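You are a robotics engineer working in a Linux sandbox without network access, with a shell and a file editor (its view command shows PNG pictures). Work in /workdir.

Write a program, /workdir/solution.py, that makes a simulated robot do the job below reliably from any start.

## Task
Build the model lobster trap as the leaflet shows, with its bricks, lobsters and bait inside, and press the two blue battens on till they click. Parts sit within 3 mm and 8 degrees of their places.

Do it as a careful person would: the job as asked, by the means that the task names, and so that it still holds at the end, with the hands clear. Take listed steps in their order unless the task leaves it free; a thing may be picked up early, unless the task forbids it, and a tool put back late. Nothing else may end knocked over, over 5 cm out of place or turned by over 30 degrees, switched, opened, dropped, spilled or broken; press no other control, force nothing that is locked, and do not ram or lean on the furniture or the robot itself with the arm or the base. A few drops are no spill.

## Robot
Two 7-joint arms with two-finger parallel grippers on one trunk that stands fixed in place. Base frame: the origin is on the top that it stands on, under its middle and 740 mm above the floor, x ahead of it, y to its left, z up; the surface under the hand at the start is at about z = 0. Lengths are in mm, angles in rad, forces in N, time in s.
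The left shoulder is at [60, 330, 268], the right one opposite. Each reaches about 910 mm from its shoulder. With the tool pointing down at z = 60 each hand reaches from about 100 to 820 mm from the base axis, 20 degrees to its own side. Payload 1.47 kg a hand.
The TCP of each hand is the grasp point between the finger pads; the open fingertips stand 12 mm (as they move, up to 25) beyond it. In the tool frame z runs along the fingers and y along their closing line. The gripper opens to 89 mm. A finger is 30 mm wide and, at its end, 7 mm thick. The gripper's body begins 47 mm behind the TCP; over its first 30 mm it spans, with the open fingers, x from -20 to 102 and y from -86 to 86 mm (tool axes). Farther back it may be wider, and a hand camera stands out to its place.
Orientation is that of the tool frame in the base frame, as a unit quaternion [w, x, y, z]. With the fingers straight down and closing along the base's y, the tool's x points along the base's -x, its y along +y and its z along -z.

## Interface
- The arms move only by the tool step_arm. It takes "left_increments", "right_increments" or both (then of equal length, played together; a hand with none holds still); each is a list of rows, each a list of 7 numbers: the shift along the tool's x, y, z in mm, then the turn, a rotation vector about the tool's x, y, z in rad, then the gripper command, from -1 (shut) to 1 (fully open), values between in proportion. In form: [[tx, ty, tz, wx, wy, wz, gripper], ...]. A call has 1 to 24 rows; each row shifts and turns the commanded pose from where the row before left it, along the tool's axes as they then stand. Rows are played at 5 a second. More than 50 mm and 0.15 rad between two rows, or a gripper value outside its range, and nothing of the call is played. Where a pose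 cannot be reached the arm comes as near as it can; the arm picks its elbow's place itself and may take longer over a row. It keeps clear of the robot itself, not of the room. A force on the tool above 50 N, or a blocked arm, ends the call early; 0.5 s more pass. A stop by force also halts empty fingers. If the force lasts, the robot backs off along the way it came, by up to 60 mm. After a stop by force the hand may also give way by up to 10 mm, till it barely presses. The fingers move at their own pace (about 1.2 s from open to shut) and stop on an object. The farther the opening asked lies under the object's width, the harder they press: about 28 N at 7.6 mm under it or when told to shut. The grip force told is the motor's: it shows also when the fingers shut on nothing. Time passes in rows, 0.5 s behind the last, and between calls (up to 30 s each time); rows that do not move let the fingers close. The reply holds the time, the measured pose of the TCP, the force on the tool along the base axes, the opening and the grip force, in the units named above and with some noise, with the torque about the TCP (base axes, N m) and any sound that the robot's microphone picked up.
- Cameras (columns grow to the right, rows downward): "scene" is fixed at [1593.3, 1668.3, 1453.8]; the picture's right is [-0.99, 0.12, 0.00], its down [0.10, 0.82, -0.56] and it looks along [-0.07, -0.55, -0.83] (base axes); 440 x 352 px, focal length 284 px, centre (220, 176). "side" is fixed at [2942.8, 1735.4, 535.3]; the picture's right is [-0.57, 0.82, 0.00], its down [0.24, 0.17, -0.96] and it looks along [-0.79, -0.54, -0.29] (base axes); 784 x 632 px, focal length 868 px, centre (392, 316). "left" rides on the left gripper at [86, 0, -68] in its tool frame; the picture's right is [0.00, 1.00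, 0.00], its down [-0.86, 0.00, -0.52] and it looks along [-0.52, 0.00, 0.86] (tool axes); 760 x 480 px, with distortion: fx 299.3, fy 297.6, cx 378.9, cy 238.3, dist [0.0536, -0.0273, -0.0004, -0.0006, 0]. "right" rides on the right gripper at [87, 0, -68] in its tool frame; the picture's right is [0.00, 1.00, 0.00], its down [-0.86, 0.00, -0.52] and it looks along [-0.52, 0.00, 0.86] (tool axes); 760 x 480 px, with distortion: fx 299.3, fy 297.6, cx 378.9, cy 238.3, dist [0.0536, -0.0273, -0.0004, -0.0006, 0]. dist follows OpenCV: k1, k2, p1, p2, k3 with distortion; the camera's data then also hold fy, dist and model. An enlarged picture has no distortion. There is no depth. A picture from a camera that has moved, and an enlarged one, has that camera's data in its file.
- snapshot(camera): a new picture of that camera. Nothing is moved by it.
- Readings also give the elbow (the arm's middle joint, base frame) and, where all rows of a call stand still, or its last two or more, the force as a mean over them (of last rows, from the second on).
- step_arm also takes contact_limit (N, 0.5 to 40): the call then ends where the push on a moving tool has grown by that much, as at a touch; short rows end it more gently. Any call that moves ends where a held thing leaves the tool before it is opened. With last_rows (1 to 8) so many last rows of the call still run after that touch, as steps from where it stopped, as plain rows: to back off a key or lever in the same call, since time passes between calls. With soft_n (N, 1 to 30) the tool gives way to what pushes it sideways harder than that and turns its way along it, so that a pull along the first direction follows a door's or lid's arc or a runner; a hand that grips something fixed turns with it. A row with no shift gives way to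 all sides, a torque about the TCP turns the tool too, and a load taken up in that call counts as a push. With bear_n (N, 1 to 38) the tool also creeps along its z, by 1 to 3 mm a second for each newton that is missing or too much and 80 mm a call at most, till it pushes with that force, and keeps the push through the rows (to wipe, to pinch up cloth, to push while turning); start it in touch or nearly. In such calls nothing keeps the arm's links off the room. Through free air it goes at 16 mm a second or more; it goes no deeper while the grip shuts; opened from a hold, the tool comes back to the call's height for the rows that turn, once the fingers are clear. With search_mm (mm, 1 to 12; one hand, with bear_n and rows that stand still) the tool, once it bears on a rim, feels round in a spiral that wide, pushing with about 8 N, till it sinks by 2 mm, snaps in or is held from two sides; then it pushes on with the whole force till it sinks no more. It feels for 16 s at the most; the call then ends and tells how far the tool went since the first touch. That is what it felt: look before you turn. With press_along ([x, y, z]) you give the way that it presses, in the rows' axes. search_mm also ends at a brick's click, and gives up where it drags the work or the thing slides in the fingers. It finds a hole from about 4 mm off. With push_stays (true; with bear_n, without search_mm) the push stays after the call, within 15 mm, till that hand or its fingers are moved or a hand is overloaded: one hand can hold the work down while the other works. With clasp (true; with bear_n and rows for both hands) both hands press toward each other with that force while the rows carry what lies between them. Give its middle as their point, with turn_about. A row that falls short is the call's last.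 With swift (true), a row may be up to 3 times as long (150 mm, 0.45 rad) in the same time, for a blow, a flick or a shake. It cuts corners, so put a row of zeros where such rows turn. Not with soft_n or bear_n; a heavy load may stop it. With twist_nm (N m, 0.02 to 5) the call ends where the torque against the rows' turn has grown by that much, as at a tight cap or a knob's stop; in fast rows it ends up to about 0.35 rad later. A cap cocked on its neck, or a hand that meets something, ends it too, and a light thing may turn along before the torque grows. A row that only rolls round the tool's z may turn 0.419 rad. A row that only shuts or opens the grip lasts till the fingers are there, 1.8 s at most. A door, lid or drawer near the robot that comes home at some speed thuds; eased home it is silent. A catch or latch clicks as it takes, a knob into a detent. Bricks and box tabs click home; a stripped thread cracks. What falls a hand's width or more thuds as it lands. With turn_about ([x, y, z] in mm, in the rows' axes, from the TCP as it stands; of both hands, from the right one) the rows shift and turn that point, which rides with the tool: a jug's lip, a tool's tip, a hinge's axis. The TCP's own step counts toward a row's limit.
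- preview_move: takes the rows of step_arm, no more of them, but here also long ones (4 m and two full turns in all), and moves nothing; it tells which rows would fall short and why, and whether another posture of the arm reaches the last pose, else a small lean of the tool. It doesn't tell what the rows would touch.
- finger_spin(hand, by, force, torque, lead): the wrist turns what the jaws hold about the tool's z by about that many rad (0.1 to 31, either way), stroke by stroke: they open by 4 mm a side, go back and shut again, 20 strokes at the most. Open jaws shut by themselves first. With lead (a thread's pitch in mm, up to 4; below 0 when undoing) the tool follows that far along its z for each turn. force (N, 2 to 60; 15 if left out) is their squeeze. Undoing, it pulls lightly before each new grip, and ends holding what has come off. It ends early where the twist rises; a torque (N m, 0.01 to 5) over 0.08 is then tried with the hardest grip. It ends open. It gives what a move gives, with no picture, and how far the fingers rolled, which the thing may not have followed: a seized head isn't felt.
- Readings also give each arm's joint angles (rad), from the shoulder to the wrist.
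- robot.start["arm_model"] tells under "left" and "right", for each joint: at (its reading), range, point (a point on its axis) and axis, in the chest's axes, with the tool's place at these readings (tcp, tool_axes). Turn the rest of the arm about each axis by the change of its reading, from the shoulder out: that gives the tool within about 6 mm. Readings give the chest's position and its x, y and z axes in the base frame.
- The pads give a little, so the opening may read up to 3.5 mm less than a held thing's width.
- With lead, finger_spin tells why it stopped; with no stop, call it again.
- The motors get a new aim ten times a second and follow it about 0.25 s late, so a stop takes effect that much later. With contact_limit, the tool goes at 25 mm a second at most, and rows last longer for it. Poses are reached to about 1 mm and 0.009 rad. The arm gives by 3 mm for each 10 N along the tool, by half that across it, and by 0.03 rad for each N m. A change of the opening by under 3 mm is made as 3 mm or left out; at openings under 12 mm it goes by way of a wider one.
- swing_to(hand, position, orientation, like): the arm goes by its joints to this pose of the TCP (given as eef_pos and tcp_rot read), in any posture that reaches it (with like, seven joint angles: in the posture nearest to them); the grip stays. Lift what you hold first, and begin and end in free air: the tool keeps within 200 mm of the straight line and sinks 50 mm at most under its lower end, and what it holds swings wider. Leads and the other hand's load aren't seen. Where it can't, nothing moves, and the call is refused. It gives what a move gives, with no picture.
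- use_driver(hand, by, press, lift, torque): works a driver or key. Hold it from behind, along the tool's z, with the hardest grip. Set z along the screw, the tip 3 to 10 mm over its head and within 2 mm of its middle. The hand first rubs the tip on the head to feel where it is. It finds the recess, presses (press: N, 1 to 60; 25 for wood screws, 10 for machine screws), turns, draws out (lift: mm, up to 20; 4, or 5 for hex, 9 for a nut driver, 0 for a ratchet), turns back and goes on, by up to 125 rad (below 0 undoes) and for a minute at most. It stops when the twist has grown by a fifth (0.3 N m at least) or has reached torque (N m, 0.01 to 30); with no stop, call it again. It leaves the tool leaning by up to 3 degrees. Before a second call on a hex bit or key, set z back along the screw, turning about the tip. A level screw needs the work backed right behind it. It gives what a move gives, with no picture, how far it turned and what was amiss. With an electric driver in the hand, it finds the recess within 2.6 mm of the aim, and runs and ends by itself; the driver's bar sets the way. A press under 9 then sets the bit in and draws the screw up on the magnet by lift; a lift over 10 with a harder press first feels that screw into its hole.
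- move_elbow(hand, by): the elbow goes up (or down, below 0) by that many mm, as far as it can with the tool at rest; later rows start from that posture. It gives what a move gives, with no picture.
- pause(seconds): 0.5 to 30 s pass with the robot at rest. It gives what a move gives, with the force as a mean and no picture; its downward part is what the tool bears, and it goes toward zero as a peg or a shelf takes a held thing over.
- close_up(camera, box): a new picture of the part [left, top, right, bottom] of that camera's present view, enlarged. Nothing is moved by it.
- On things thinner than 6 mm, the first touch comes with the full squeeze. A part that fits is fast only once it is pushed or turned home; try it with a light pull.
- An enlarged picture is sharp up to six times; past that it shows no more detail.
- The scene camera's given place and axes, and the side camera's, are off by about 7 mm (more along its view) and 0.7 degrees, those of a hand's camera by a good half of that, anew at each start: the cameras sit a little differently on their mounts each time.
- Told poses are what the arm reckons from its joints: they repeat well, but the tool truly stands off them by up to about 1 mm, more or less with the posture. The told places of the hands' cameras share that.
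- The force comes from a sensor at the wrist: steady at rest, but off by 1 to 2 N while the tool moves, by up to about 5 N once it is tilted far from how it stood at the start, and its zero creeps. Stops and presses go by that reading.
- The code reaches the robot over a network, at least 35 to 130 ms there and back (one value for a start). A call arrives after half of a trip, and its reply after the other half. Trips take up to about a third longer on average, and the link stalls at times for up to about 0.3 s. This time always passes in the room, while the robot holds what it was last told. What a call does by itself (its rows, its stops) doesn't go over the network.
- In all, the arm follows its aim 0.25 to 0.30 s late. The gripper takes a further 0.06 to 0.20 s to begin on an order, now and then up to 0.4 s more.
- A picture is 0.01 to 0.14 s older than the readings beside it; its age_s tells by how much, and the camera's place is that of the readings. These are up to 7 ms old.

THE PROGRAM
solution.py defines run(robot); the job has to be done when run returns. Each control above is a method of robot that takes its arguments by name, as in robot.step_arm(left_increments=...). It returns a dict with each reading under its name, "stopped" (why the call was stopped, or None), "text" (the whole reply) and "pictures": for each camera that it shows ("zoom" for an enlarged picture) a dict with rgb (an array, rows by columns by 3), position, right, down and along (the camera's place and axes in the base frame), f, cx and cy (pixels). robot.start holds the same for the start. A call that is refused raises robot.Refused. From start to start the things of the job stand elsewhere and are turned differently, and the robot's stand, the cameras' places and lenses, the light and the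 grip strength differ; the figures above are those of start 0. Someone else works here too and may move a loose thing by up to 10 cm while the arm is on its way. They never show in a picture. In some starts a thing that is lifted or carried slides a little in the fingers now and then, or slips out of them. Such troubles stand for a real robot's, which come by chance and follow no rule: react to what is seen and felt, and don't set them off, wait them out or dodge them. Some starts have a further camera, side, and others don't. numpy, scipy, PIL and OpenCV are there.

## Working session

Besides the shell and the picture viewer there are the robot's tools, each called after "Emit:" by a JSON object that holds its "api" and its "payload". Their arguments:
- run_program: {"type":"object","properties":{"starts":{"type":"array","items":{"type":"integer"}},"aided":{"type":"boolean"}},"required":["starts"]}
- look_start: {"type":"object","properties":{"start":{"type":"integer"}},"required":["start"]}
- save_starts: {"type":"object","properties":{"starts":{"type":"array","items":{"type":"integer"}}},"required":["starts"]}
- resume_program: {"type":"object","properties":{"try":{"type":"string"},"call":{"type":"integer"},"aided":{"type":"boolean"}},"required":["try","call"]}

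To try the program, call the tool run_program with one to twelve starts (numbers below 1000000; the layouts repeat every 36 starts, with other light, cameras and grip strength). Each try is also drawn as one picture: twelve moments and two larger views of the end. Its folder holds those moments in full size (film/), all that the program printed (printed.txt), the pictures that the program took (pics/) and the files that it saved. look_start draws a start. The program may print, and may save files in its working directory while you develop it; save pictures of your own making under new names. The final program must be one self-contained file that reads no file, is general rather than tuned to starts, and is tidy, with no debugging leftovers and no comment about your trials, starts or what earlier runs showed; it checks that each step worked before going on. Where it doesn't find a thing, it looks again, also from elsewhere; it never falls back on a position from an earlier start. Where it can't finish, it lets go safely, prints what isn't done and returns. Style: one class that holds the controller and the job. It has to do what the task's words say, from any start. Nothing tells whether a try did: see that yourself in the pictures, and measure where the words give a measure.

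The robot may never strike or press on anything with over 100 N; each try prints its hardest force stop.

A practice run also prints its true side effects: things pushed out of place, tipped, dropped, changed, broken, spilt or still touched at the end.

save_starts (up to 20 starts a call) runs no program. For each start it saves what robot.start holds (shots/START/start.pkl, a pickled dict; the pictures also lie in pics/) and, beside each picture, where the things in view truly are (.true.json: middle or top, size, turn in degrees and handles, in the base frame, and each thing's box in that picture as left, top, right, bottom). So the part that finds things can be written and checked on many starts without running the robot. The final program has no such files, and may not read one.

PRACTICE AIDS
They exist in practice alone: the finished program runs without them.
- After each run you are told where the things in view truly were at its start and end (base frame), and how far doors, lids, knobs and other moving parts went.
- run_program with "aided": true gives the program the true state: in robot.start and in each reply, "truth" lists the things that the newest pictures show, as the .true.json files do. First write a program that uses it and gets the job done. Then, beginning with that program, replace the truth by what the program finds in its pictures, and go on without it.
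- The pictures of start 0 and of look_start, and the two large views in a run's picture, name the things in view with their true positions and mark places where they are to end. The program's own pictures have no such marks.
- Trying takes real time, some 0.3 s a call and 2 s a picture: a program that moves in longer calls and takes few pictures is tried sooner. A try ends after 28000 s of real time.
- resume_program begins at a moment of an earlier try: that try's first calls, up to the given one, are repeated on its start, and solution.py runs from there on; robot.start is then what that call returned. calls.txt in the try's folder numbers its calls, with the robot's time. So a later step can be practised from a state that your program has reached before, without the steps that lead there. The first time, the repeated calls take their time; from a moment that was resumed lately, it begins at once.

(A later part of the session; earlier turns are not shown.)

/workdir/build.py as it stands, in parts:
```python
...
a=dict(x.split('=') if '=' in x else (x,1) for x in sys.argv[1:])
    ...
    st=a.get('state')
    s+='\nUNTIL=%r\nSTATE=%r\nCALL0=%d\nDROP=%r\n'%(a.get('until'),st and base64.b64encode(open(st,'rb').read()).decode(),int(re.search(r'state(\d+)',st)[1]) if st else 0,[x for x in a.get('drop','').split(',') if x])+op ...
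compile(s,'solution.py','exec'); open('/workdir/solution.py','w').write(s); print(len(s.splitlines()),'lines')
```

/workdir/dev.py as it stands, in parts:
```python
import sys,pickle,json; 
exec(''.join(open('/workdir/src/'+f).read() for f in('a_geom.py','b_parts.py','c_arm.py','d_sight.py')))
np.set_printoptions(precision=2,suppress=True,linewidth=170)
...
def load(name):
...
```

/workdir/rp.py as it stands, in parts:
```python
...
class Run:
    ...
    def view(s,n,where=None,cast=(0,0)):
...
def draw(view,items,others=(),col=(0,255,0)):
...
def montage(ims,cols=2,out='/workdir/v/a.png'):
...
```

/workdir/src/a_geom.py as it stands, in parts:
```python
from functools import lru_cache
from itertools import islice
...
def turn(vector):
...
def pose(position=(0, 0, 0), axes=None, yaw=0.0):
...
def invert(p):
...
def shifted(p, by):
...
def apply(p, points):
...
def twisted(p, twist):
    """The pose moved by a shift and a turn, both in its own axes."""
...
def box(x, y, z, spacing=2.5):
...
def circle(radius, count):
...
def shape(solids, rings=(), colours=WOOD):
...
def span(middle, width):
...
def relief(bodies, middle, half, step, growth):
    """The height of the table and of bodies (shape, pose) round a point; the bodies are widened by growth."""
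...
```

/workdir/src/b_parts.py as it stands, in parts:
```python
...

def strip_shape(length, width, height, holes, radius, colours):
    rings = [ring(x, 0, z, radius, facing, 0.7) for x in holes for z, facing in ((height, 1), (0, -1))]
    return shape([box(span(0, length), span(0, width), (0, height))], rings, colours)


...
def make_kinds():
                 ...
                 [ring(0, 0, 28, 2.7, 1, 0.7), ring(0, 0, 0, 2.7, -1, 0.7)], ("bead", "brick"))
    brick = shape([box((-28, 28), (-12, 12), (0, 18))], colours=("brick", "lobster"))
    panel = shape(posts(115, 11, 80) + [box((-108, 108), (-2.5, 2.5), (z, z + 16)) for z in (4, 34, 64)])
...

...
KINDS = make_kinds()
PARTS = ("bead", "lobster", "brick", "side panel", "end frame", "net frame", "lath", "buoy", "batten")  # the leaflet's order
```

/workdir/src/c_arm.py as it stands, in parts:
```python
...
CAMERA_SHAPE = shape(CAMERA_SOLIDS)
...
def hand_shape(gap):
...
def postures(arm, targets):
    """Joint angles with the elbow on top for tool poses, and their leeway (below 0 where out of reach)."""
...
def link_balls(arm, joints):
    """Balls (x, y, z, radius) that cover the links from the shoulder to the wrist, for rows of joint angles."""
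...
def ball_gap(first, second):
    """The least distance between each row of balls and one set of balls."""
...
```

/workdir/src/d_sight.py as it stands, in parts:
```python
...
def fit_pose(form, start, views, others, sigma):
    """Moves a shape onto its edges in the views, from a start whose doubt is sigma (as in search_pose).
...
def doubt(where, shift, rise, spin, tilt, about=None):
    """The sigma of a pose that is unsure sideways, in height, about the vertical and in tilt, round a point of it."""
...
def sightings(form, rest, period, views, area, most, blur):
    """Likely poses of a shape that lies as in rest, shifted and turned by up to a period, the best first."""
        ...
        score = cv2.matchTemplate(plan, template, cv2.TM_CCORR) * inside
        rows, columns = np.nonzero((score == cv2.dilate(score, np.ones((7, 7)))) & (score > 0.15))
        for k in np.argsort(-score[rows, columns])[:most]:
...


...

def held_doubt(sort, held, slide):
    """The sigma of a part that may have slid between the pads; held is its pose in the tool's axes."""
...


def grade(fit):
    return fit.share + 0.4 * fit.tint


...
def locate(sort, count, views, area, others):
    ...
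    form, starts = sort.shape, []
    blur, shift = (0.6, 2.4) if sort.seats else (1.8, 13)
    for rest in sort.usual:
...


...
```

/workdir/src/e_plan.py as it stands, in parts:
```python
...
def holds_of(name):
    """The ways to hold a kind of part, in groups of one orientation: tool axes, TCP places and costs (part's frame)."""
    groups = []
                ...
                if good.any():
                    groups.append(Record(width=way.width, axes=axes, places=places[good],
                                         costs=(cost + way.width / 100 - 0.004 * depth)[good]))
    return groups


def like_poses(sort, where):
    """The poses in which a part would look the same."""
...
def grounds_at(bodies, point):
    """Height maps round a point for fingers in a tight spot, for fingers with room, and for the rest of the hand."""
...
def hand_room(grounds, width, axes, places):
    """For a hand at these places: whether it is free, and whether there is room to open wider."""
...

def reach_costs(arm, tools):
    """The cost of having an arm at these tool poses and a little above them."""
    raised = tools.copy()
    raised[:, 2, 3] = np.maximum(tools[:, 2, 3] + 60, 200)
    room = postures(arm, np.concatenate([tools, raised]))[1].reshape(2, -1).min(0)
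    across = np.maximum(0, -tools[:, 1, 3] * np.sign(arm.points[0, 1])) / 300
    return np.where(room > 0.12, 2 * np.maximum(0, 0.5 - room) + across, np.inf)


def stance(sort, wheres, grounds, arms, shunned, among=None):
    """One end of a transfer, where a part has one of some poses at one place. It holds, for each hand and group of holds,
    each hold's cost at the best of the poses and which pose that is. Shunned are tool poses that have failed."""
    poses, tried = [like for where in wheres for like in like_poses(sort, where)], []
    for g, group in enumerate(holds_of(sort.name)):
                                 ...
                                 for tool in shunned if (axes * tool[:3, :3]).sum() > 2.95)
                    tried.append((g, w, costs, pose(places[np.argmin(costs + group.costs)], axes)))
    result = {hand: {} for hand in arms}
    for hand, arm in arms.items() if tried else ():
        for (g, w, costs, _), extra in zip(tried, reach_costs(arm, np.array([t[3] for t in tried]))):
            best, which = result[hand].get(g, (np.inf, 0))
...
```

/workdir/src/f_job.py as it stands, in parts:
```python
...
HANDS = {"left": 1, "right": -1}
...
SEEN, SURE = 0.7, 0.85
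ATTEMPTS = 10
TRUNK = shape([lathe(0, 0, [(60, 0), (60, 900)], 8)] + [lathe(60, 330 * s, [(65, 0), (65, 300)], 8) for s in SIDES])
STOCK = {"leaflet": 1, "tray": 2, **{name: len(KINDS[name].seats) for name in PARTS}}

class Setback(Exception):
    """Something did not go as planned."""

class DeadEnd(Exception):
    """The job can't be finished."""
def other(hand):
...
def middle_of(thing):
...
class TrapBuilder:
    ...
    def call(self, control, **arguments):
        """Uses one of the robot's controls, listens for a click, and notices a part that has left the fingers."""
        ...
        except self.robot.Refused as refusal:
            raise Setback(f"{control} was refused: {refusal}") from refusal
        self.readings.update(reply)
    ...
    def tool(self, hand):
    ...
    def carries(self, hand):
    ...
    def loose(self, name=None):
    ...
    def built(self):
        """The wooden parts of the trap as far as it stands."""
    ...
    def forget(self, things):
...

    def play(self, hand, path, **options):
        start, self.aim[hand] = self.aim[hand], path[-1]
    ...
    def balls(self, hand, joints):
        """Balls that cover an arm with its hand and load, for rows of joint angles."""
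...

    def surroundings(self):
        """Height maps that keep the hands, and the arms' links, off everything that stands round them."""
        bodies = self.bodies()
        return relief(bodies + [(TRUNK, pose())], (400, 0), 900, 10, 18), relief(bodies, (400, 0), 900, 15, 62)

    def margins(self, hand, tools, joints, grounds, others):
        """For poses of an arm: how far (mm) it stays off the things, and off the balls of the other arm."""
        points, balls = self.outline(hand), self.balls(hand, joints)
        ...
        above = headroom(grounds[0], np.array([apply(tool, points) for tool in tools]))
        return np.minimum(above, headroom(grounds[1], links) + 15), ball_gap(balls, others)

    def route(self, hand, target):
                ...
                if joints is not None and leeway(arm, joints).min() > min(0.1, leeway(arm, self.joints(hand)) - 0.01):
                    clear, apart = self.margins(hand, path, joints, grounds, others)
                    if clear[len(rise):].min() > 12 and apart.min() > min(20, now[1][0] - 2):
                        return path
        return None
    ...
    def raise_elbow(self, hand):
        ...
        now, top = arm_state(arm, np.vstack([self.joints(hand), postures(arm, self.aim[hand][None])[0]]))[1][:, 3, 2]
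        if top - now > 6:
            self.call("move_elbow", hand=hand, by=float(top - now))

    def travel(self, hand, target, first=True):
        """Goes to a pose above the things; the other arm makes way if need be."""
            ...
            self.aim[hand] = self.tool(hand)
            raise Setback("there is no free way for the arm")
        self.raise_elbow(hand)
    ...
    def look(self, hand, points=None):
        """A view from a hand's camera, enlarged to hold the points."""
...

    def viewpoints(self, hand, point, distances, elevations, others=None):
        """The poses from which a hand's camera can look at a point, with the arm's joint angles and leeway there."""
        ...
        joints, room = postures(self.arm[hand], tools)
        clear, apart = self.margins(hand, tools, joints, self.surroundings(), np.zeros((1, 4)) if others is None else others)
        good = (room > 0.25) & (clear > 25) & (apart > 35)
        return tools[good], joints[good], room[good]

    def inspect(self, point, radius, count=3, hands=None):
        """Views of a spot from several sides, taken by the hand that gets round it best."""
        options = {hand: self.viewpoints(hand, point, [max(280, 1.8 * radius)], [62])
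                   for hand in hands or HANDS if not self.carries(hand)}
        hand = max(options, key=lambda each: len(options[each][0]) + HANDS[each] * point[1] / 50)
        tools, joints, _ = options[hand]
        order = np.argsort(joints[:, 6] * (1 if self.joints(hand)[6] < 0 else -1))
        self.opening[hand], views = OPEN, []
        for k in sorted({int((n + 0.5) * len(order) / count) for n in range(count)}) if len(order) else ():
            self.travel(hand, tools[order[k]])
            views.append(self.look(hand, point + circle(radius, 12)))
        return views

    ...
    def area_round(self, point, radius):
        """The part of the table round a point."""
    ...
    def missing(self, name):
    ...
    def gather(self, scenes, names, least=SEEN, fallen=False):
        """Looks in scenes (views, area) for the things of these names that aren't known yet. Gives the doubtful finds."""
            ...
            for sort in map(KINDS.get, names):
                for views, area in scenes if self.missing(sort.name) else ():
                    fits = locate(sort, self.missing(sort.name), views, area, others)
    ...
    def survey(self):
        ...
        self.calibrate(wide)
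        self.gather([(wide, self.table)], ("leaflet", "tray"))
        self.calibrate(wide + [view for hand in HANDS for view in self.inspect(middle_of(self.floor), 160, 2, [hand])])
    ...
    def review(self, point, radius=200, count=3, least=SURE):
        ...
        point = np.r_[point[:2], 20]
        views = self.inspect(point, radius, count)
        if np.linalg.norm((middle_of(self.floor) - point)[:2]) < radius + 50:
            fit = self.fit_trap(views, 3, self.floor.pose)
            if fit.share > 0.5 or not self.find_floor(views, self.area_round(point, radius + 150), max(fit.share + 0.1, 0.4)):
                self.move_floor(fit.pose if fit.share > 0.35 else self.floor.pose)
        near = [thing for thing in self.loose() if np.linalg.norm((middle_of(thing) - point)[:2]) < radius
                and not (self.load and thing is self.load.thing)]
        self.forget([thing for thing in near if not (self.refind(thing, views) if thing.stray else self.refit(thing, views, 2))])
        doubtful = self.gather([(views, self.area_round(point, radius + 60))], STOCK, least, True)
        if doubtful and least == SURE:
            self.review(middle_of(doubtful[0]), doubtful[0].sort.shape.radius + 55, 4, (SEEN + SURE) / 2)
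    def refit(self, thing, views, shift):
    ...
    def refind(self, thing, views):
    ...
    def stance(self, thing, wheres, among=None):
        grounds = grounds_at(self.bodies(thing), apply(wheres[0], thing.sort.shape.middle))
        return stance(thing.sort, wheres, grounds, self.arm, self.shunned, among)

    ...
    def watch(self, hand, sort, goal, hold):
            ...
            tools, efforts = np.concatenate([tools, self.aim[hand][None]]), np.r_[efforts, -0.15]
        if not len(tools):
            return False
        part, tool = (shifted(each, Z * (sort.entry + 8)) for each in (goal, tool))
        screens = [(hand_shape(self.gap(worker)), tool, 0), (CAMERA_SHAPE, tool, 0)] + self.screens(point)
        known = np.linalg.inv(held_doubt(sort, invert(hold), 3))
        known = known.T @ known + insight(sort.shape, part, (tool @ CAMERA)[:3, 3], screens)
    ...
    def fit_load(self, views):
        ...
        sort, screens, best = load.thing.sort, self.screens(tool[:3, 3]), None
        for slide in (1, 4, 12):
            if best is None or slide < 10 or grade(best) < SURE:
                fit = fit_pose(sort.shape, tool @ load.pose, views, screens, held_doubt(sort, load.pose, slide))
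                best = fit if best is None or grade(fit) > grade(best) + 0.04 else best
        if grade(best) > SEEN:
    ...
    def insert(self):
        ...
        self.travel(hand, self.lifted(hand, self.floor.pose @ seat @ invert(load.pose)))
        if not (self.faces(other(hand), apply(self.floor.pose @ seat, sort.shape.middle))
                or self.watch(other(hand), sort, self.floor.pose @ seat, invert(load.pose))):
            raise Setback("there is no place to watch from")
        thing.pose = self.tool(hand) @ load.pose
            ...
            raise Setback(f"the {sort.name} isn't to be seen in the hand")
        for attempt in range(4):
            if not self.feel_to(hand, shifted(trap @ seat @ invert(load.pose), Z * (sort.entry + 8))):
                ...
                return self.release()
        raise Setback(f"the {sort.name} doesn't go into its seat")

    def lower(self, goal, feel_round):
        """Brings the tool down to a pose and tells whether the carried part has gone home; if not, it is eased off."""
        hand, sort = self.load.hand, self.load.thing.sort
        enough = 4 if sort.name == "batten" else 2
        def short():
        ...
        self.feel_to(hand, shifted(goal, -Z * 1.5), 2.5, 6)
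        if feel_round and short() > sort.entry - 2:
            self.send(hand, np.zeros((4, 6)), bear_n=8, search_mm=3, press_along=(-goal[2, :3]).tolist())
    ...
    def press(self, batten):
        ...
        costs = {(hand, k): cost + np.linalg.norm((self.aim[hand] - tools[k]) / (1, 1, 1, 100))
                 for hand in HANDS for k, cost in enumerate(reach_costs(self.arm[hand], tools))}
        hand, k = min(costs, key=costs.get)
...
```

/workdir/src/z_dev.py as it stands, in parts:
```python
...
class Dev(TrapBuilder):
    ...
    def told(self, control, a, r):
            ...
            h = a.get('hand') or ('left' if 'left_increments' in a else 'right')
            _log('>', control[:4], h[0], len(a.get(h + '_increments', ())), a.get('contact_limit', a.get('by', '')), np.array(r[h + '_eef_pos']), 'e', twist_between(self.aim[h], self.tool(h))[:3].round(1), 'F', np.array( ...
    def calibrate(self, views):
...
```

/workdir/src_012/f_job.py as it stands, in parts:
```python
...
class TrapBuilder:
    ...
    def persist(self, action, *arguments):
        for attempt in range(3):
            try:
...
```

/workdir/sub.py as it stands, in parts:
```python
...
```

```bash
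cd /workdir && python - <<'EOF'
from sub import *
sub('b_parts.py',
('''def strip_shape(''','''def bevelled(length, width, height, bevel=0.28):
    """A block whose outline is a little smaller than its faces, since its edges are rounded."""
    return box(span(0, length - 2 * bevel), span(0, width - 2 * bevel), (bevel, height - bevel))


def strip_shape('''),
("shape([box(span(0, length), span(0, width), (0, height))], rings, colours)","shape([bevelled(length, width, height)], rings, colours)"),
("shape([box((-28, 28), (-12, 12), (0, 18))], colours","shape([bevelled(56, 24, 18)], colours"))
sub('d_sight.py',
("& (score > 0.15))","& (score > 0.07))"),
("blur, shift = (0.6, 2.4) if sort.seats else (1.8, 13)","blur, shift = (0.6, 3.5 if sort.round else 2.4) if sort.seats else (1.8, 13)"),
("    return fit.share + 0.4 * fit.tint","    return fit.share + 0.4 * min(fit.tint, 1.5 * fit.share)"))
cut('d_sight.py','def held_doubt(','def grade(','''def held_doubt(sort, tool, held, slide, aside=0.9):
    """The sigma of a part that may have slid down between the pads, or aside; held is its pose in the tool's axes."""
    wobble = 0.04 if sort.name == "lobster" else 0.01
    pitch = max(slide, aside) * min(1.5 / sort.shape.radius, 0.025)
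    ways = np.array([Z, tool[2, :3] * (1, 0, 1)]) * slide
    scales = np.diag([0, 0, 0, wobble, pitch, wobble])
    scales[:3, :3] = np.linalg.cholesky(np.diag([aside, 0.6, 0.5]) ** 2 + ways.T @ ways / 2)
    return doubt(held, 1, 1, 1, 1, invert(held)[:3, 3]) @ scales


''')
sub('e_plan.py',
('''def reach_costs(arm, tools):
    """The cost of having an arm at these tool poses and a little above them."""''','''def reach_costs(arm, tools, tall):
    """The cost of having an arm at these tool poses and a little above them; its links must keep off the tall balls."""'''),
('''    room = postures(arm, np.concatenate([tools, raised]))[1].reshape(2, -1).min(0)
''','''    joints, room = postures(arm, np.concatenate([tools, raised]))
    room, gap = (each.reshape(2, -1).min(0) for each in (room, ball_gap(link_balls(arm, joints), tall)))
'''),
("np.where(room > 0.12, 2 * np.maximum(0, 0.5 - room) + across, np.inf)","np.where((room > 0.12) & (gap > 6), 2 * np.maximum(0, 0.5 - room) + np.maximum(0, 1 - gap / 20) + across, np.inf)"),
("def stance(sort, wheres, grounds, arms, shunned, among=None):","def stance(sort, wheres, grounds, tall, arms, shunned, among=None):"),
("reach_costs(arm, np.array([t[3] for t in tried]))","reach_costs(arm, np.array([t[3] for t in tried]), tall)"))
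sub('f_job.py',
('''class DeadEnd(''','''class NoWay(Setback):
    """An arm can't get to a pose."""


class DeadEnd('''),
('''raise Setback(f"{control} was refused''','''raise NoWay(f"{control} was refused'''),
('raise Setback("there is no free way','raise NoWay("there is no free way'),
('''    def surroundings(self):
        """Height maps that keep the hands, and the arms' links, off everything that stands round them."""
        bodies = self.bodies()
        return relief(bodies + [(TRUNK, pose())], (400, 0), 900, 10, 18), relief(bodies, (400, 0), 900, 15, 62)
''','''    def tall(self):
        """Balls along the upper edges of the leaflet, which stands as high as the shoulders."""
        points = np.vstack([apply(sheet.pose, sheet.sort.shape.edges[::5, :3]) for sheet in self.loose("leaflet")] + [Z * 1e4])
        return np.pad(points[points[:, 2] > 170], ((0, 0), (0, 1)))

    def surroundings(self):
        """Height maps that keep the hands, and the arms' links, off everything that stands round them."""
        bodies = self.bodies()
        return relief(bodies + [(TRUNK, pose())], (400, 0), 900, 10, 18), relief(bodies, (400, 0), 900, 15, 62)
'''),
('''"""For poses of an arm: how far (mm) it stays off the things, and off the balls of the other arm."""''',
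 '''"""For poses of an arm: how far (mm) it stays above the things, off the other arm's balls and off the leaflet."""'''),
("+ 15), ball_gap(balls, others)","+ 15), ball_gap(balls, others), ball_gap(balls[:, :6], self.tall())"),
('''                    clear, apart = self.margins(hand, path, joints, grounds, others)
                    if clear[len(rise):].min() > 12 and apart.min() > min(20, now[1][0] - 2):
''','''                    clear, apart, off = self.margins(hand, path, joints, grounds, others)
                    if clear[len(rise):].min() > 12 and apart.min() > min(20, now[1][0] - 2) and off.min() > min(4, now[2][0] - 1):
'''),
('''        if top - now > 6:
            self.call("move_elbow", hand=hand, by=float(top - now))
''','''        if top - now > (2 if ball_gap(link_balls(arm, self.joints(hand)[None]), self.tall())[0] < 45 else 6):
            self.call("move_elbow", hand=hand, by=float(top - now + 10))
'''),
('''    def viewpoints(self, hand, point, distances, elevations, others=None):''','''    def viewpoints(self, hand, point, distances, elevations, others):'''),
('''        clear, apart = self.margins(hand, tools, joints, self.surroundings(), np.zeros((1, 4)) if others is None else others)
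        good = (room > 0.25) & (clear > 25) & (apart > 35)
''','''        clear, apart, off = self.margins(hand, tools, joints, self.surroundings(), others)
        good = (room > 0.25) & (clear > 25) & (apart > 35) & (off > 15)
'''),
('''        options = {hand: self.viewpoints(hand, point, [max(280, 1.8 * radius)], [62])
                   for hand in hands or HANDS if not self.carries(hand)}
        hand = max(options, key=lambda each: len(options[each][0]) + HANDS[each] * point[1] / 50)
        tools, joints, _ = options[hand]
''','''        others = self.balls(self.load.hand, self.joints(self.load.hand)[None])[0] if self.load else np.zeros((1, 4))
        for farther, elevation in ((1, 62), (1.3, 50), (1.6, 72)):
            options = {hand: self.viewpoints(hand, point, [farther * max(280, 1.8 * radius)], [elevation], others)
                       for hand in hands or HANDS if not self.carries(hand)}
            hand = max(options, key=lambda each: len(options[each][0]) + np.tanh(HANDS[each] * point[1] / 200) * 4)
            tools, joints, _ = options[hand]
            if len(tools) > 2:
                break
'''),
('''            self.travel(hand, tools[order[k]])
            views.append(self.look(hand, point + circle(radius, 12)))
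''','''            with suppress(NoWay):
                self.travel(hand, tools[order[k]])
                views.append(self.look(hand, point + circle(radius, 12)))
'''),
("for views, area in scenes if self.missing(sort.name) else ():","for views, area in [scene for scene in scenes if scene[0] and self.missing(sort.name)]:"),
('''        views = self.inspect(point, radius, count)
        if np.linalg''','''        views = self.inspect(point, radius, count)
        if not views:
            return
        scenes = [(views, self.area_round(point, radius + 60))]
        if np.linalg'''),
('''        self.forget([thing for thing in near if not (self.refind(thing, views) if thing.stray else self.refit(thing, views, 2))])
        doubtful = self.gather([(views, self.area_round(point, radius + 60))], STOCK, least, True)
''','''        gone = [thing for thing in near if not (self.refind(thing, views) if thing.stray else self.refit(thing, views, 2))]
        self.forget(gone)
        self.gather(scenes, FIXTURES)
        for thing in gone:
            if thing.sort.name in FIXTURES and self.missing(thing.sort.name):
                self.things.append(thing)
        doubtful = self.gather(scenes, PARTS, least, True)
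'''),
('''STOCK = {"leaflet": 1, "tray": 2, **''','''FIXTURES = {"leaflet": 1, "tray": 2}
STOCK = {**FIXTURES, **'''),
('''self.gather([(wide, self.table)], ("leaflet", "tray"))''','''self.gather([(wide, self.table)], FIXTURES)'''),
("stance(thing.sort, wheres, grounds, self.arm,","stance(thing.sort, wheres, grounds, self.tall(), self.arm,"),
("reach_costs(self.arm[hand], tools))}","reach_costs(self.arm[hand], tools, self.tall()))}"),
("held_doubt(sort, invert(hold), 3))","held_doubt(sort, tool, invert(hold), 3, 2))"),
('''        for slide in (1, 4, 12):
            if best is None or slide < 10 or grade(best) < SURE:
                fit = fit_pose(sort.shape, tool @ load.pose, views, screens, held_doubt(sort, load.pose, slide))
''','''        for slide, aside in ((0.7, 0.9), (4, 1.2), (12, 8)):
            if best is None or slide < 10 or grade(best) < SURE:
                fit = fit_pose(sort.shape, tool @ load.pose, views, screens, held_doubt(sort, tool, load.pose, slide, aside))
'''),
("slide, aside=0.9","slide, aside") if 0 else ("ATTEMPTS = 10","ATTEMPTS = 10"),
('''        if not len(tools):
            return False
        part, tool''','''        if not len(tools):
            return False
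        efforts += sum(np.linalg.norm((tools - failed)[:, :3, 3], axis=1) < 100 for failed in self.shunned)
        part, tool'''),
("[(hand_shape(self.gap(worker)), tool, 0), (CAMERA_SHAPE, tool, 0)]","[(hand_shape(self.gap(worker)), tool, 1.5), (CAMERA_SHAPE, tool, 3)]"),
('''        if not (self.faces(other(hand), apply(self.floor.pose @ seat, sort.shape.middle))
                or self.watch(other(hand), sort, self.floor.pose @ seat, invert(load.pose))):
''','''        if not self.watch(other(hand), sort, self.floor.pose @ seat, invert(load.pose)):
'''),
("for attempt in range(4):","for attempt in range(3):"),
('''        raise Setback(f"the {sort.name} doesn't go into its seat")''','''        self.shunned.append(self.aim[other(hand)])
        raise Setback(f"the {sort.name} doesn't go into its seat")'''),
("if feel_round and short() > sort.entry - 2:","if feel_round and short() > enough:"),
)
sub('d_sight.py',("slide, aside=0.9","slide, aside"))
sub('a_geom.py',("from functools import lru_cache","from contextlib import suppress\nfrom functools import lru_cache"))
sub('z_dev.py',("'q3 %.2f q7 %.2f' % tuple(self.joints(h)[[2, 6]])","'q3 %.2f q7 %.2f' % tuple(self.joints(h)[[2, 6]]), 'L%.0f' % ball_gap(link_balls(self.arm[h], self.joints(h)[None]), self.tall())[0]"),
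("    def play(self, hand","""    def lower(self, goal, feel_round):
        return super().lower(shifted(goal, turn(Z * _S.calls) @ X * OFFSET * 0 + turn(Z * len(self.built())) @ X * OFFSET), feel_round)
    def play(self, hand"""))
sub('/workdir/build.py',("DROP=%r\\n'%(","DROP=%r\\nOFFSET=%s\\n'%("),("if x])+open","if x],a.get('offset',0))+open"))
EOF
cat > t_all.py <<'EOF'
"t_all.py RUN.. : plan the whole job offline from the first state"
from t_plan import *
for run in sys.argv[1:]:
    b=Run(run).state(); out=[]
    for name in PARTS:
        for seat in KINDS[name].seats:
            sort=KINDS[name]
            if not b.loose(name): out.append(name+' MISSING'); continue
            for n in range(4):
                try: thing,plans,final=b.choose(sort,b.floor.pose@seat)
                except Setback as e: out.append(name+' FAIL'); final=None; break
                out.append('%s:%s'%(name[:3],'+'.join('%s%.1f'%(p.hand[0],p.cost) for p in plans))+('' if final else '>'))
                thing.pose=plans[-1].goal; thing.stray=True
                if final: thing.seat=seat; break
    print(run,*out)
EOF
python t_all.py 014_start3 014_start23 014_start2 014_start8
```

```text
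014_start3 bea:r1.7 lob:l0.3 lob:l1.0 bri:l2.0 bri:l3.3> bri:l1.1 sid:r0.1 sid:r0.0 end:r0.4 end:r0.7 net:r0.5 lat:r0.8 lat:r1.0 lath FAIL lath FAIL buoy MISSING bat:r1.2 bat:r1.3
014_start23 bea:r1.3 lob:l0.3 lob:l1.1 bri:l1.2 bri:l1.9 sid:r0.2 sid:r0.0 end:l0.2 end:r0.6 net:r0.5 lat:r0.7 lat:r0.6 lat:r0.9 lat:r2.4 buo:r1.3 bat:r1.3 bat:r1.2
014_start2 bea:l0.5 lob:l0.2 lob:l0.2 bri:l1.1 bri:l2.0 sid:r0.1 side panel MISSING end:l0.6 end:l0.1 net:l0.3 lat:r0.6 lat:r0.6 lat:r0.6 lat:r0.6 buo:l0.4 bat:l0.8 bat:l0.3
014_start8 bea:l1.1 lob:l0.4 lob:l0.6 bri:r1.8 bri:r2.2 sid:r0.0 sid:r0.1 end:r0.3 end:l0.4 net:r0.5 lat:r0.6 lat:r0.6 lat:r0.6 lat:r0.6 buo:l0.7 bat:r1.0 bat:l0.6
```

```bash
cd /workdir && cat > t18.py <<'EOF'
from t_plan import *
b=Run('014_start3').state(); sort=KINDS['lath']
for thing in sorted(b.loose('lath'),key=lambda t:-t.pose[0,3])[:2]:
    print(middle_of(thing)); grounds=grounds_at(b.bodies(thing),middle_of(thing))
    for g,group in enumerate(holds_of('lath')):
        where=thing.pose; axes=where[:3,:3]@group.axes; tilt=np.degrees(np.arccos(-axes[2,2].clip(-1,1)))
        if tilt<54 and group.width==18 and axes[0,2]>-0.01:
            places=apply(where,group.places); free,_=hand_room(grounds,group.width,axes,places)
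            if free.any():
                tools=np.array([pose(p,axes) for p in places[free]]); o=[]
                for h in HANDS:
                    c=reach_costs(b.arm[h],tools,b.tall()); j,room=postures(b.arm[h],tools); gap=ball_gap(link_balls(b.arm[h],j),b.tall())
                    o.append('%s best %.1f room %.2f gap %.0f'%(h[0],(c+group.costs[free]).min(),room.max(),gap.max()))
                print('  tilt %.0f'%tilt,axes[:,2],axes[:,0],free.sum(),*o)
            else: print('  tilt %.0f'%tilt,'not free')
EOF
python t18.py
```

```text
[ 764.75 -139.55   29.54]
  tilt 0 [-0.  0. -1.] [-0.67  0.74  0.  ] 81 l best inf room -1.00 gap 345 r best inf room 0.29 gap -22
  tilt 0 [-0.  0. -1.] [ 0.67 -0.74 -0.  ] 81 l best inf room -1.00 gap 345 r best inf room 0.29 gap -22
  tilt 15 [ 0.17 -0.19 -0.97] [-0.65  0.72 -0.26] 52 l best inf room -1.00 gap 337 r best inf room 0.54 gap -11
  tilt 15 [ 0.17 -0.19 -0.97] [ 0.65 -0.72  0.26] 52 l best inf room -1.00 gap 337 r best inf room 0.54 gap -11
  tilt 30 [ 0.33 -0.37 -0.87] [-0.58  0.64 -0.5 ] 30 l best inf room 0.19 gap 339 r best inf room 0.64 gap -8
  tilt 30 [ 0.33 -0.37 -0.87] [ 0.58 -0.64  0.5 ] 30 l best inf room 0.19 gap 339 r best inf room 0.64 gap -8
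  tilt 45 [ 0.47 -0.52 -0.71] [-0.47  0.53 -0.71] 22 l best 1.2 room 0.53 gap 342 r best inf room 0.69 gap -10
  tilt 45 [ 0.47 -0.52 -0.71] [ 0.47 -0.53  0.71] 22 l best 1.2 room 0.53 gap 342 r best inf room 0.69 gap -10
[ 730.65 -170.28   29.54]
  tilt 0 [-0.  0. -1.] [-0.67  0.74  0.  ] 81 l best inf room -1.00 gap 329 r best inf room 0.72 gap 5
  tilt 0 [-0.  0. -1.] [ 0.67 -0.74 -0.  ] 81 l best inf room -1.00 gap 329 r best inf room 0.72 gap 5
  tilt 15 [ 0.17 -0.19 -0.97] [-0.65  0.72 -0.26] 52 l best inf room -1.00 gap 317 r best 1.7 room 0.87 gap 7
  tilt 15 [ 0.17 -0.19 -0.97] [ 0.65 -0.72  0.26] 52 l best inf room -1.00 gap 317 r best 1.7 room 0.87 gap 7
  tilt 30 [ 0.33 -0.37 -0.87] [-0.58  0.64 -0.5 ] 30 l best 1.9 room 0.27 gap 333 r best 1.6 room 0.94 gap 6
  tilt 30 [ 0.33 -0.37 -0.87] [ 0.58 -0.64  0.5 ] 30 l best 1.9 room 0.38 gap 333 r best 1.6 room 0.94 gap 6
  tilt 45 [ 0.47 -0.52 -0.71] [-0.47  0.53 -0.71] 22 l best 1.3 room 0.63 gap 327 r best inf room 0.97 gap 4
  tilt 45 [ 0.47 -0.52 -0.71] [ 0.47 -0.53  0.71] 22 l best 1.3 room 0.63 gap 327 r best inf room 0.97 gap 4
```

```bash
cd /workdir && python - <<'EOF'
from sub import *
sub('e_plan.py',
('''    """The ways to hold a kind of part, in groups of one orientation: tool axes, TCP places and costs (part's frame)."""''',
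 '''    """The ways to hold a kind of part, in groups of one orientation: tool axes, TCP places and costs (part's frame),
    a few samples of the holds, and the sample that stands for each hold."""'''),
('''                    groups.append(Record(width=way.width, axes=axes, places=places[good],
''','''                    _, samples, sample_of = np.unique(np.rint(slide[good] / 27), return_index=True, return_inverse=True)
                    groups.append(Record(width=way.width, axes=axes, places=places[good], samples=samples, sample_of=sample_of,
'''),
('''                    tried.append((g, w, costs, pose(places[np.argmin(costs + group.costs)], axes)))
''','''                    tried.append((g, w, costs, len(tools) + group.sample_of))
                    tools += [pose(place, axes) for place in places[group.samples]]
'''),
("    poses, tried = [like for where in wheres for like in like_poses(sort, where)], []","    poses, tried, tools = [like for where in wheres for like in like_poses(sort, where)], [], []"),
('''        for (g, w, costs, _), extra in zip(tried, reach_costs(arm, np.array([t[3] for t in tried]), tall)):
            best, which = result[hand].get(g, (np.inf, 0))
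            result[hand][g] = np.minimum(best, costs + extra), np.where(costs + extra < best, w, which)
''','''        reach = reach_costs(arm, np.array(tools), tall)
        for g, w, costs, index in tried:
            best, which = result[hand].get(g, (np.inf, 0))
            result[hand][g] = np.minimum(best, costs + reach[index]), np.where(costs + reach[index] < best, w, which)
'''))
EOF
time python t_all.py 014_start3 014_start23; grep "locate.*side panel\|locate.*lath" runs/014_start2/log.txt | cut -c1-220 | head -4
```

```text
014_start3 bea:r1.7 lob:l0.2 lob:l1.0 bri:l2.0 bri:l3.3> bri:l1.1 sid:r0.1 sid:r0.0 end:r0.4 end:r0.7 net:r0.5 lat:r0.7 lat:r1.0 lat:r2.8 lath FAIL buoy MISSING bat:r1.2 bat:r1.3
014_start23 bea:r1.3 lob:l0.3 lob:l1.0 bri:l1.2 bri:l1.9 sid:r0.2 sid:r0.0 end:l0.2 end:r0.6 net:l0.5 lat:r0.7 lat:r0.6 lat:r0.9 lat:r2.2 buo:r1.3 bat:r1.3 bat:r1.2
46 118 21 200   locate #7 side panel [12, 13, 14] 0.21/0.88[731. 282.  52.] 0.22/0.74[727. 166.  52.]
46 118 23 204   locate #8 side panel [15, 16, 17] 0.79/0.69[ 434. -353.   51.] 0.26/0.74[ 534. -345.   52.] 0.26/0.53[ 393. -343.   52.]
46 118 28 218   locate #13 lath [12, 13, 14] 0.38/0.92[736. 246.  30.] 0.17/0.64[726. 334.  30.]
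46 118 30 222   locate #14 lath [15, 16, 17] 0.97/0.90[ 492. -354.   30.] 0.80/0.89[ 538. -354.   29.] 0.76/0.89[ 630. -354.   29.] 0.76/0.90[ 584. -354.   29.] 0.38/0.82[ 378. -356.   30.]
real	1m1.491s
user	1m0.681s
sys	0m0.958s
```

```bash
cd /workdir && cat > t18.py <<'EOF'
from t_plan import *
b=Run('014_start3').state(); sort=KINDS['lath']
for name in PARTS[:6]:
    for t,seat in zip(b.loose(name),KINDS[name].seats): t.pose=b.floor.pose@seat; t.seat=seat
thing=max(b.loose('lath'),key=lambda t:t.pose[0,3])
take=b.stance(thing,[thing.pose])
for seat in sort.seats:
  give=b.stance(thing,[b.floor.pose@seat])
  for h in HANDS:
    for g,(c,w) in take.costs[h].items():
        if np.isfinite(c).any(): print(h,g,np.isfinite(c).sum(),c.min().round(1),g in give.costs[h] and np.isfinite(give.costs[h][g][0]).sum(),g in give.costs[h] and np.isfinite(c+give.costs[h][g][0]).sum(),end=' | ')
  print()
print(holds_of('lath')[6].places[np.isfinite(take.costs['left'][6][0])] if 6 in take.costs['left'] else 0)
R=Run('014_start2'); b=R.state(); d=pickle.load(open(R.dir+'/state46.pkl','rb')); vs=[R.view(n) for n in (15,16,17)]
for v in vs: v.pose=twisted(v.told,b.mount[v.hand]); v.cast=d['cast'][v.hand]
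sort=KINDS['side panel']; area=b.area_round(np.array([520,-352,0]),340)
for s,w in sightings(sort.shape,sort.usual[0],np.pi,vs,area,12,0.6)[:14]: print(round(s,2),w[:3,3].round(),w[:2,0])
montage([draw(v,[(sort.shape,pose((384,-352,18),yaw=np.pi/2))]) for v in vs])
EOF
python t18.py
```

```text
left 6 22 1.4 False False | left 7 22 1.4 False False | left 18 22 1.4 False False | left 19 22 1.4 False False | left 30 22 1.4 False False | left 31 22 1.4 False False | left 42 22 1.4 False False | left 43 22 1.4 False False | 
left 6 22 1.4 0 0 | left 7 22 1.4 6 0 | left 18 22 1.4 6 0 | left 19 22 1.4 0 0 | left 30 22 1.4 0 0 | left 31 22 1.4 6 0 | left 42 22 1.4 6 0 | left 43 22 1.4 0 0 | 
left 6 22 1.4 6 0 | left 7 22 1.4 6 0 | left 18 22 1.4 6 0 | left 19 22 1.4 6 0 | left 30 22 1.4 6 0 | left 31 22 1.4 6 0 | left 42 22 1.4 6 0 | left 43 22 1.4 6 0 | 
left 6 22 1.4 False False | left 7 22 1.4 False False | left 18 22 1.4 False False | left 19 22 1.4 False False | left 30 22 1.4 False False | left 31 22 1.4 False False | left 42 22 1.4 False False | left 43 22 1.4 False False | 
[[-20.51   0.   -16.51]
 [-19.8    0.   -15.8 ]
 [-19.09   0.   -15.09]
 [-18.38   0.   -14.38]
 [-17.68   0.   -13.68]
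 [-16.97   0.   -12.97]
 [-10.61   0.   -17.92]
 [ -9.9    0.   -17.21]
 [ -9.19   0.   -16.51]
 [ -8.49   0.   -15.8 ]
 [ -7.78   0.   -15.09]
 [ -7.07   0.   -14.38]
 [ -6.36   0.   -13.68]
 [ -5.66   0.   -12.97]
 [  0.71   0.   -17.92]
 [  1.41   0.   -17.21]
 [  2.12   0.   -16.51]
 [  2.83   0.   -15.8 ]
 [  3.54   0.   -15.09]
 [  4.24   0.   -14.38]
 [  4.95   0.   -13.68]
 [  5.66   0.   -12.97]]
0.79 [ 435. -355.   18.] [0. 1.]
0.72 [ 435. -352.   18.] [0.03 1.  ]
0.7 [ 435. -355.   18.] [-0.03  1.  ]
0.7 [ 525. -345.   18.] [0. 1.]
0.7 [ 525. -362.   18.] [0. 1.]
0.69 [ 525. -345.   18.] [0.03 1.  ]
0.68 [ 605. -362.   18.] [0. 1.]
0.68 [ 605. -347.   18.] [0. 1.]
0.66 [ 525. -362.   18.] [0.03 1.  ]
0.65 [ 525. -362.   18.] [-0.03  1.  ]
0.65 [ 605. -345.   18.] [0.03 1.  ]
0.65 [ 568. -362.   18.] [0. 1.]
0.65 [ 568. -345.   18.] [0. 1.]
0.64 [ 605. -362.   18.] [0.03 1.  ]
```

View /workdir/v/a.png

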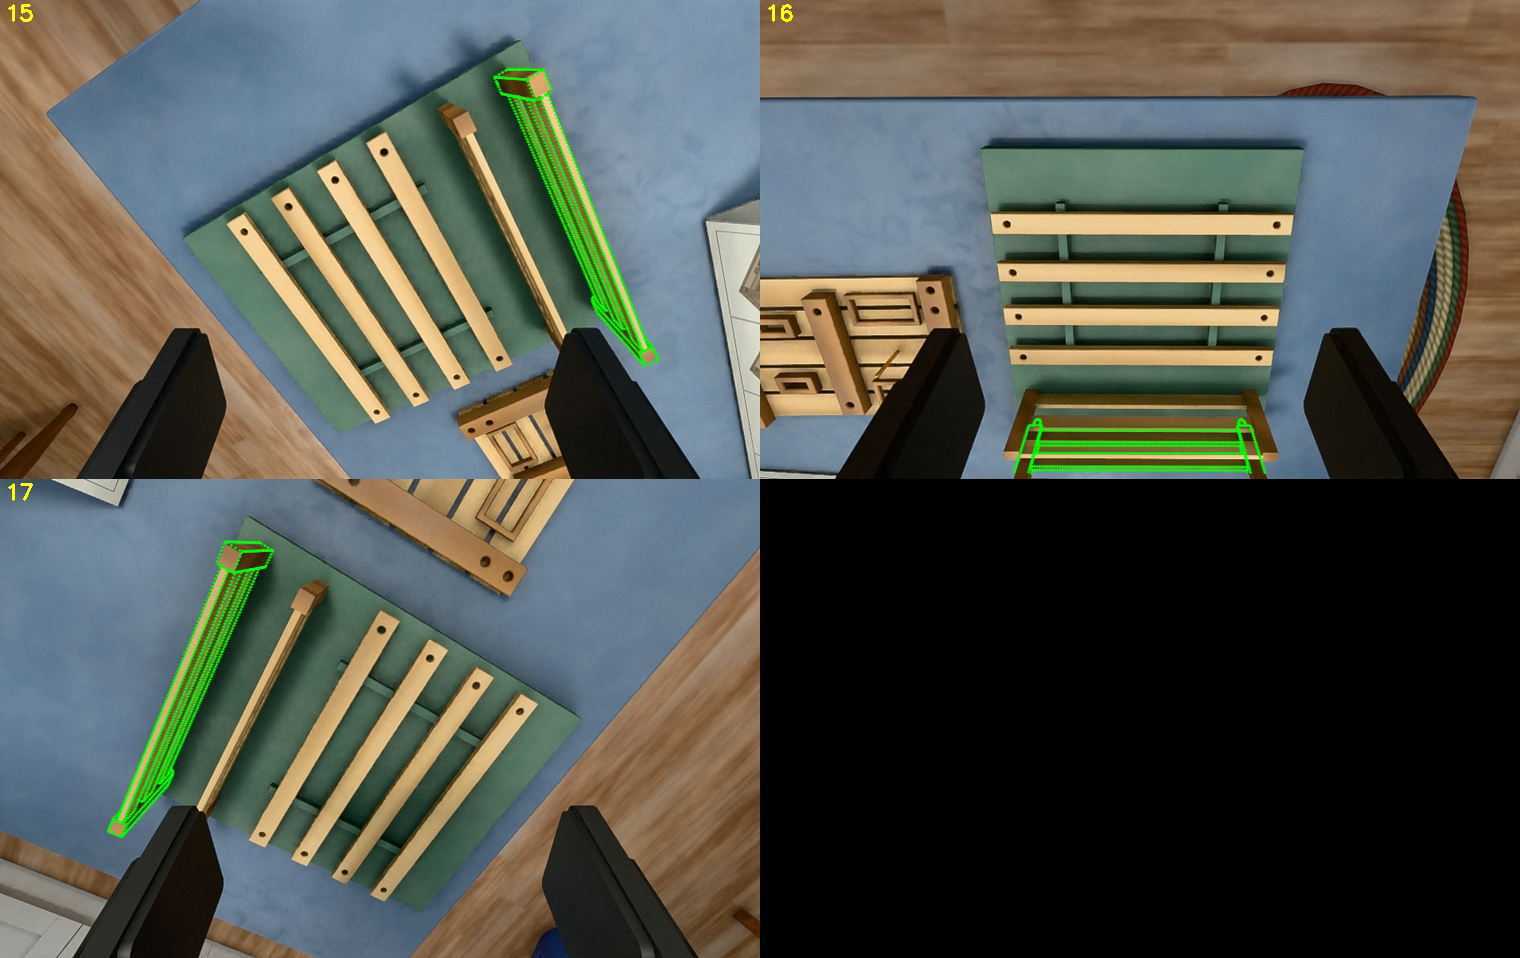

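```bash
cd /workdir && ls && wc -l src/*.py
```

```text
__pycache__
acc.py
build.py
colstat.py
cr.py
dev.py
grid.py
meas_floor.py
meas_parts.py
measure.py
mont.py
old_geom.py
pics
rp.py
runs
shots
sm.sh
solution.py
src
src_012
start0
sub.py
t1.py
t10.py
t11.py
t12.py
t13.py
t14.py
t15.py
t16.py
t17.py
t18.py
t2.py
t3.py
t4.py
t5.py
t6.py
t7.py
t8.py
t9.py
t_all.py
t_arm.py
t_fall.py
t_plan.py
t_stock.py
t_survey.py
truthsum.py
truthsum2.py
v
xlib.py
   187 src/a_geom.py
   131 src/b_parts.py
   155 src/c_arm.py
   571 src/d_sight.py
   147 src/e_plan.py
   852 src/f_job.py
   115 src/z_dev.py
  2158 total
```

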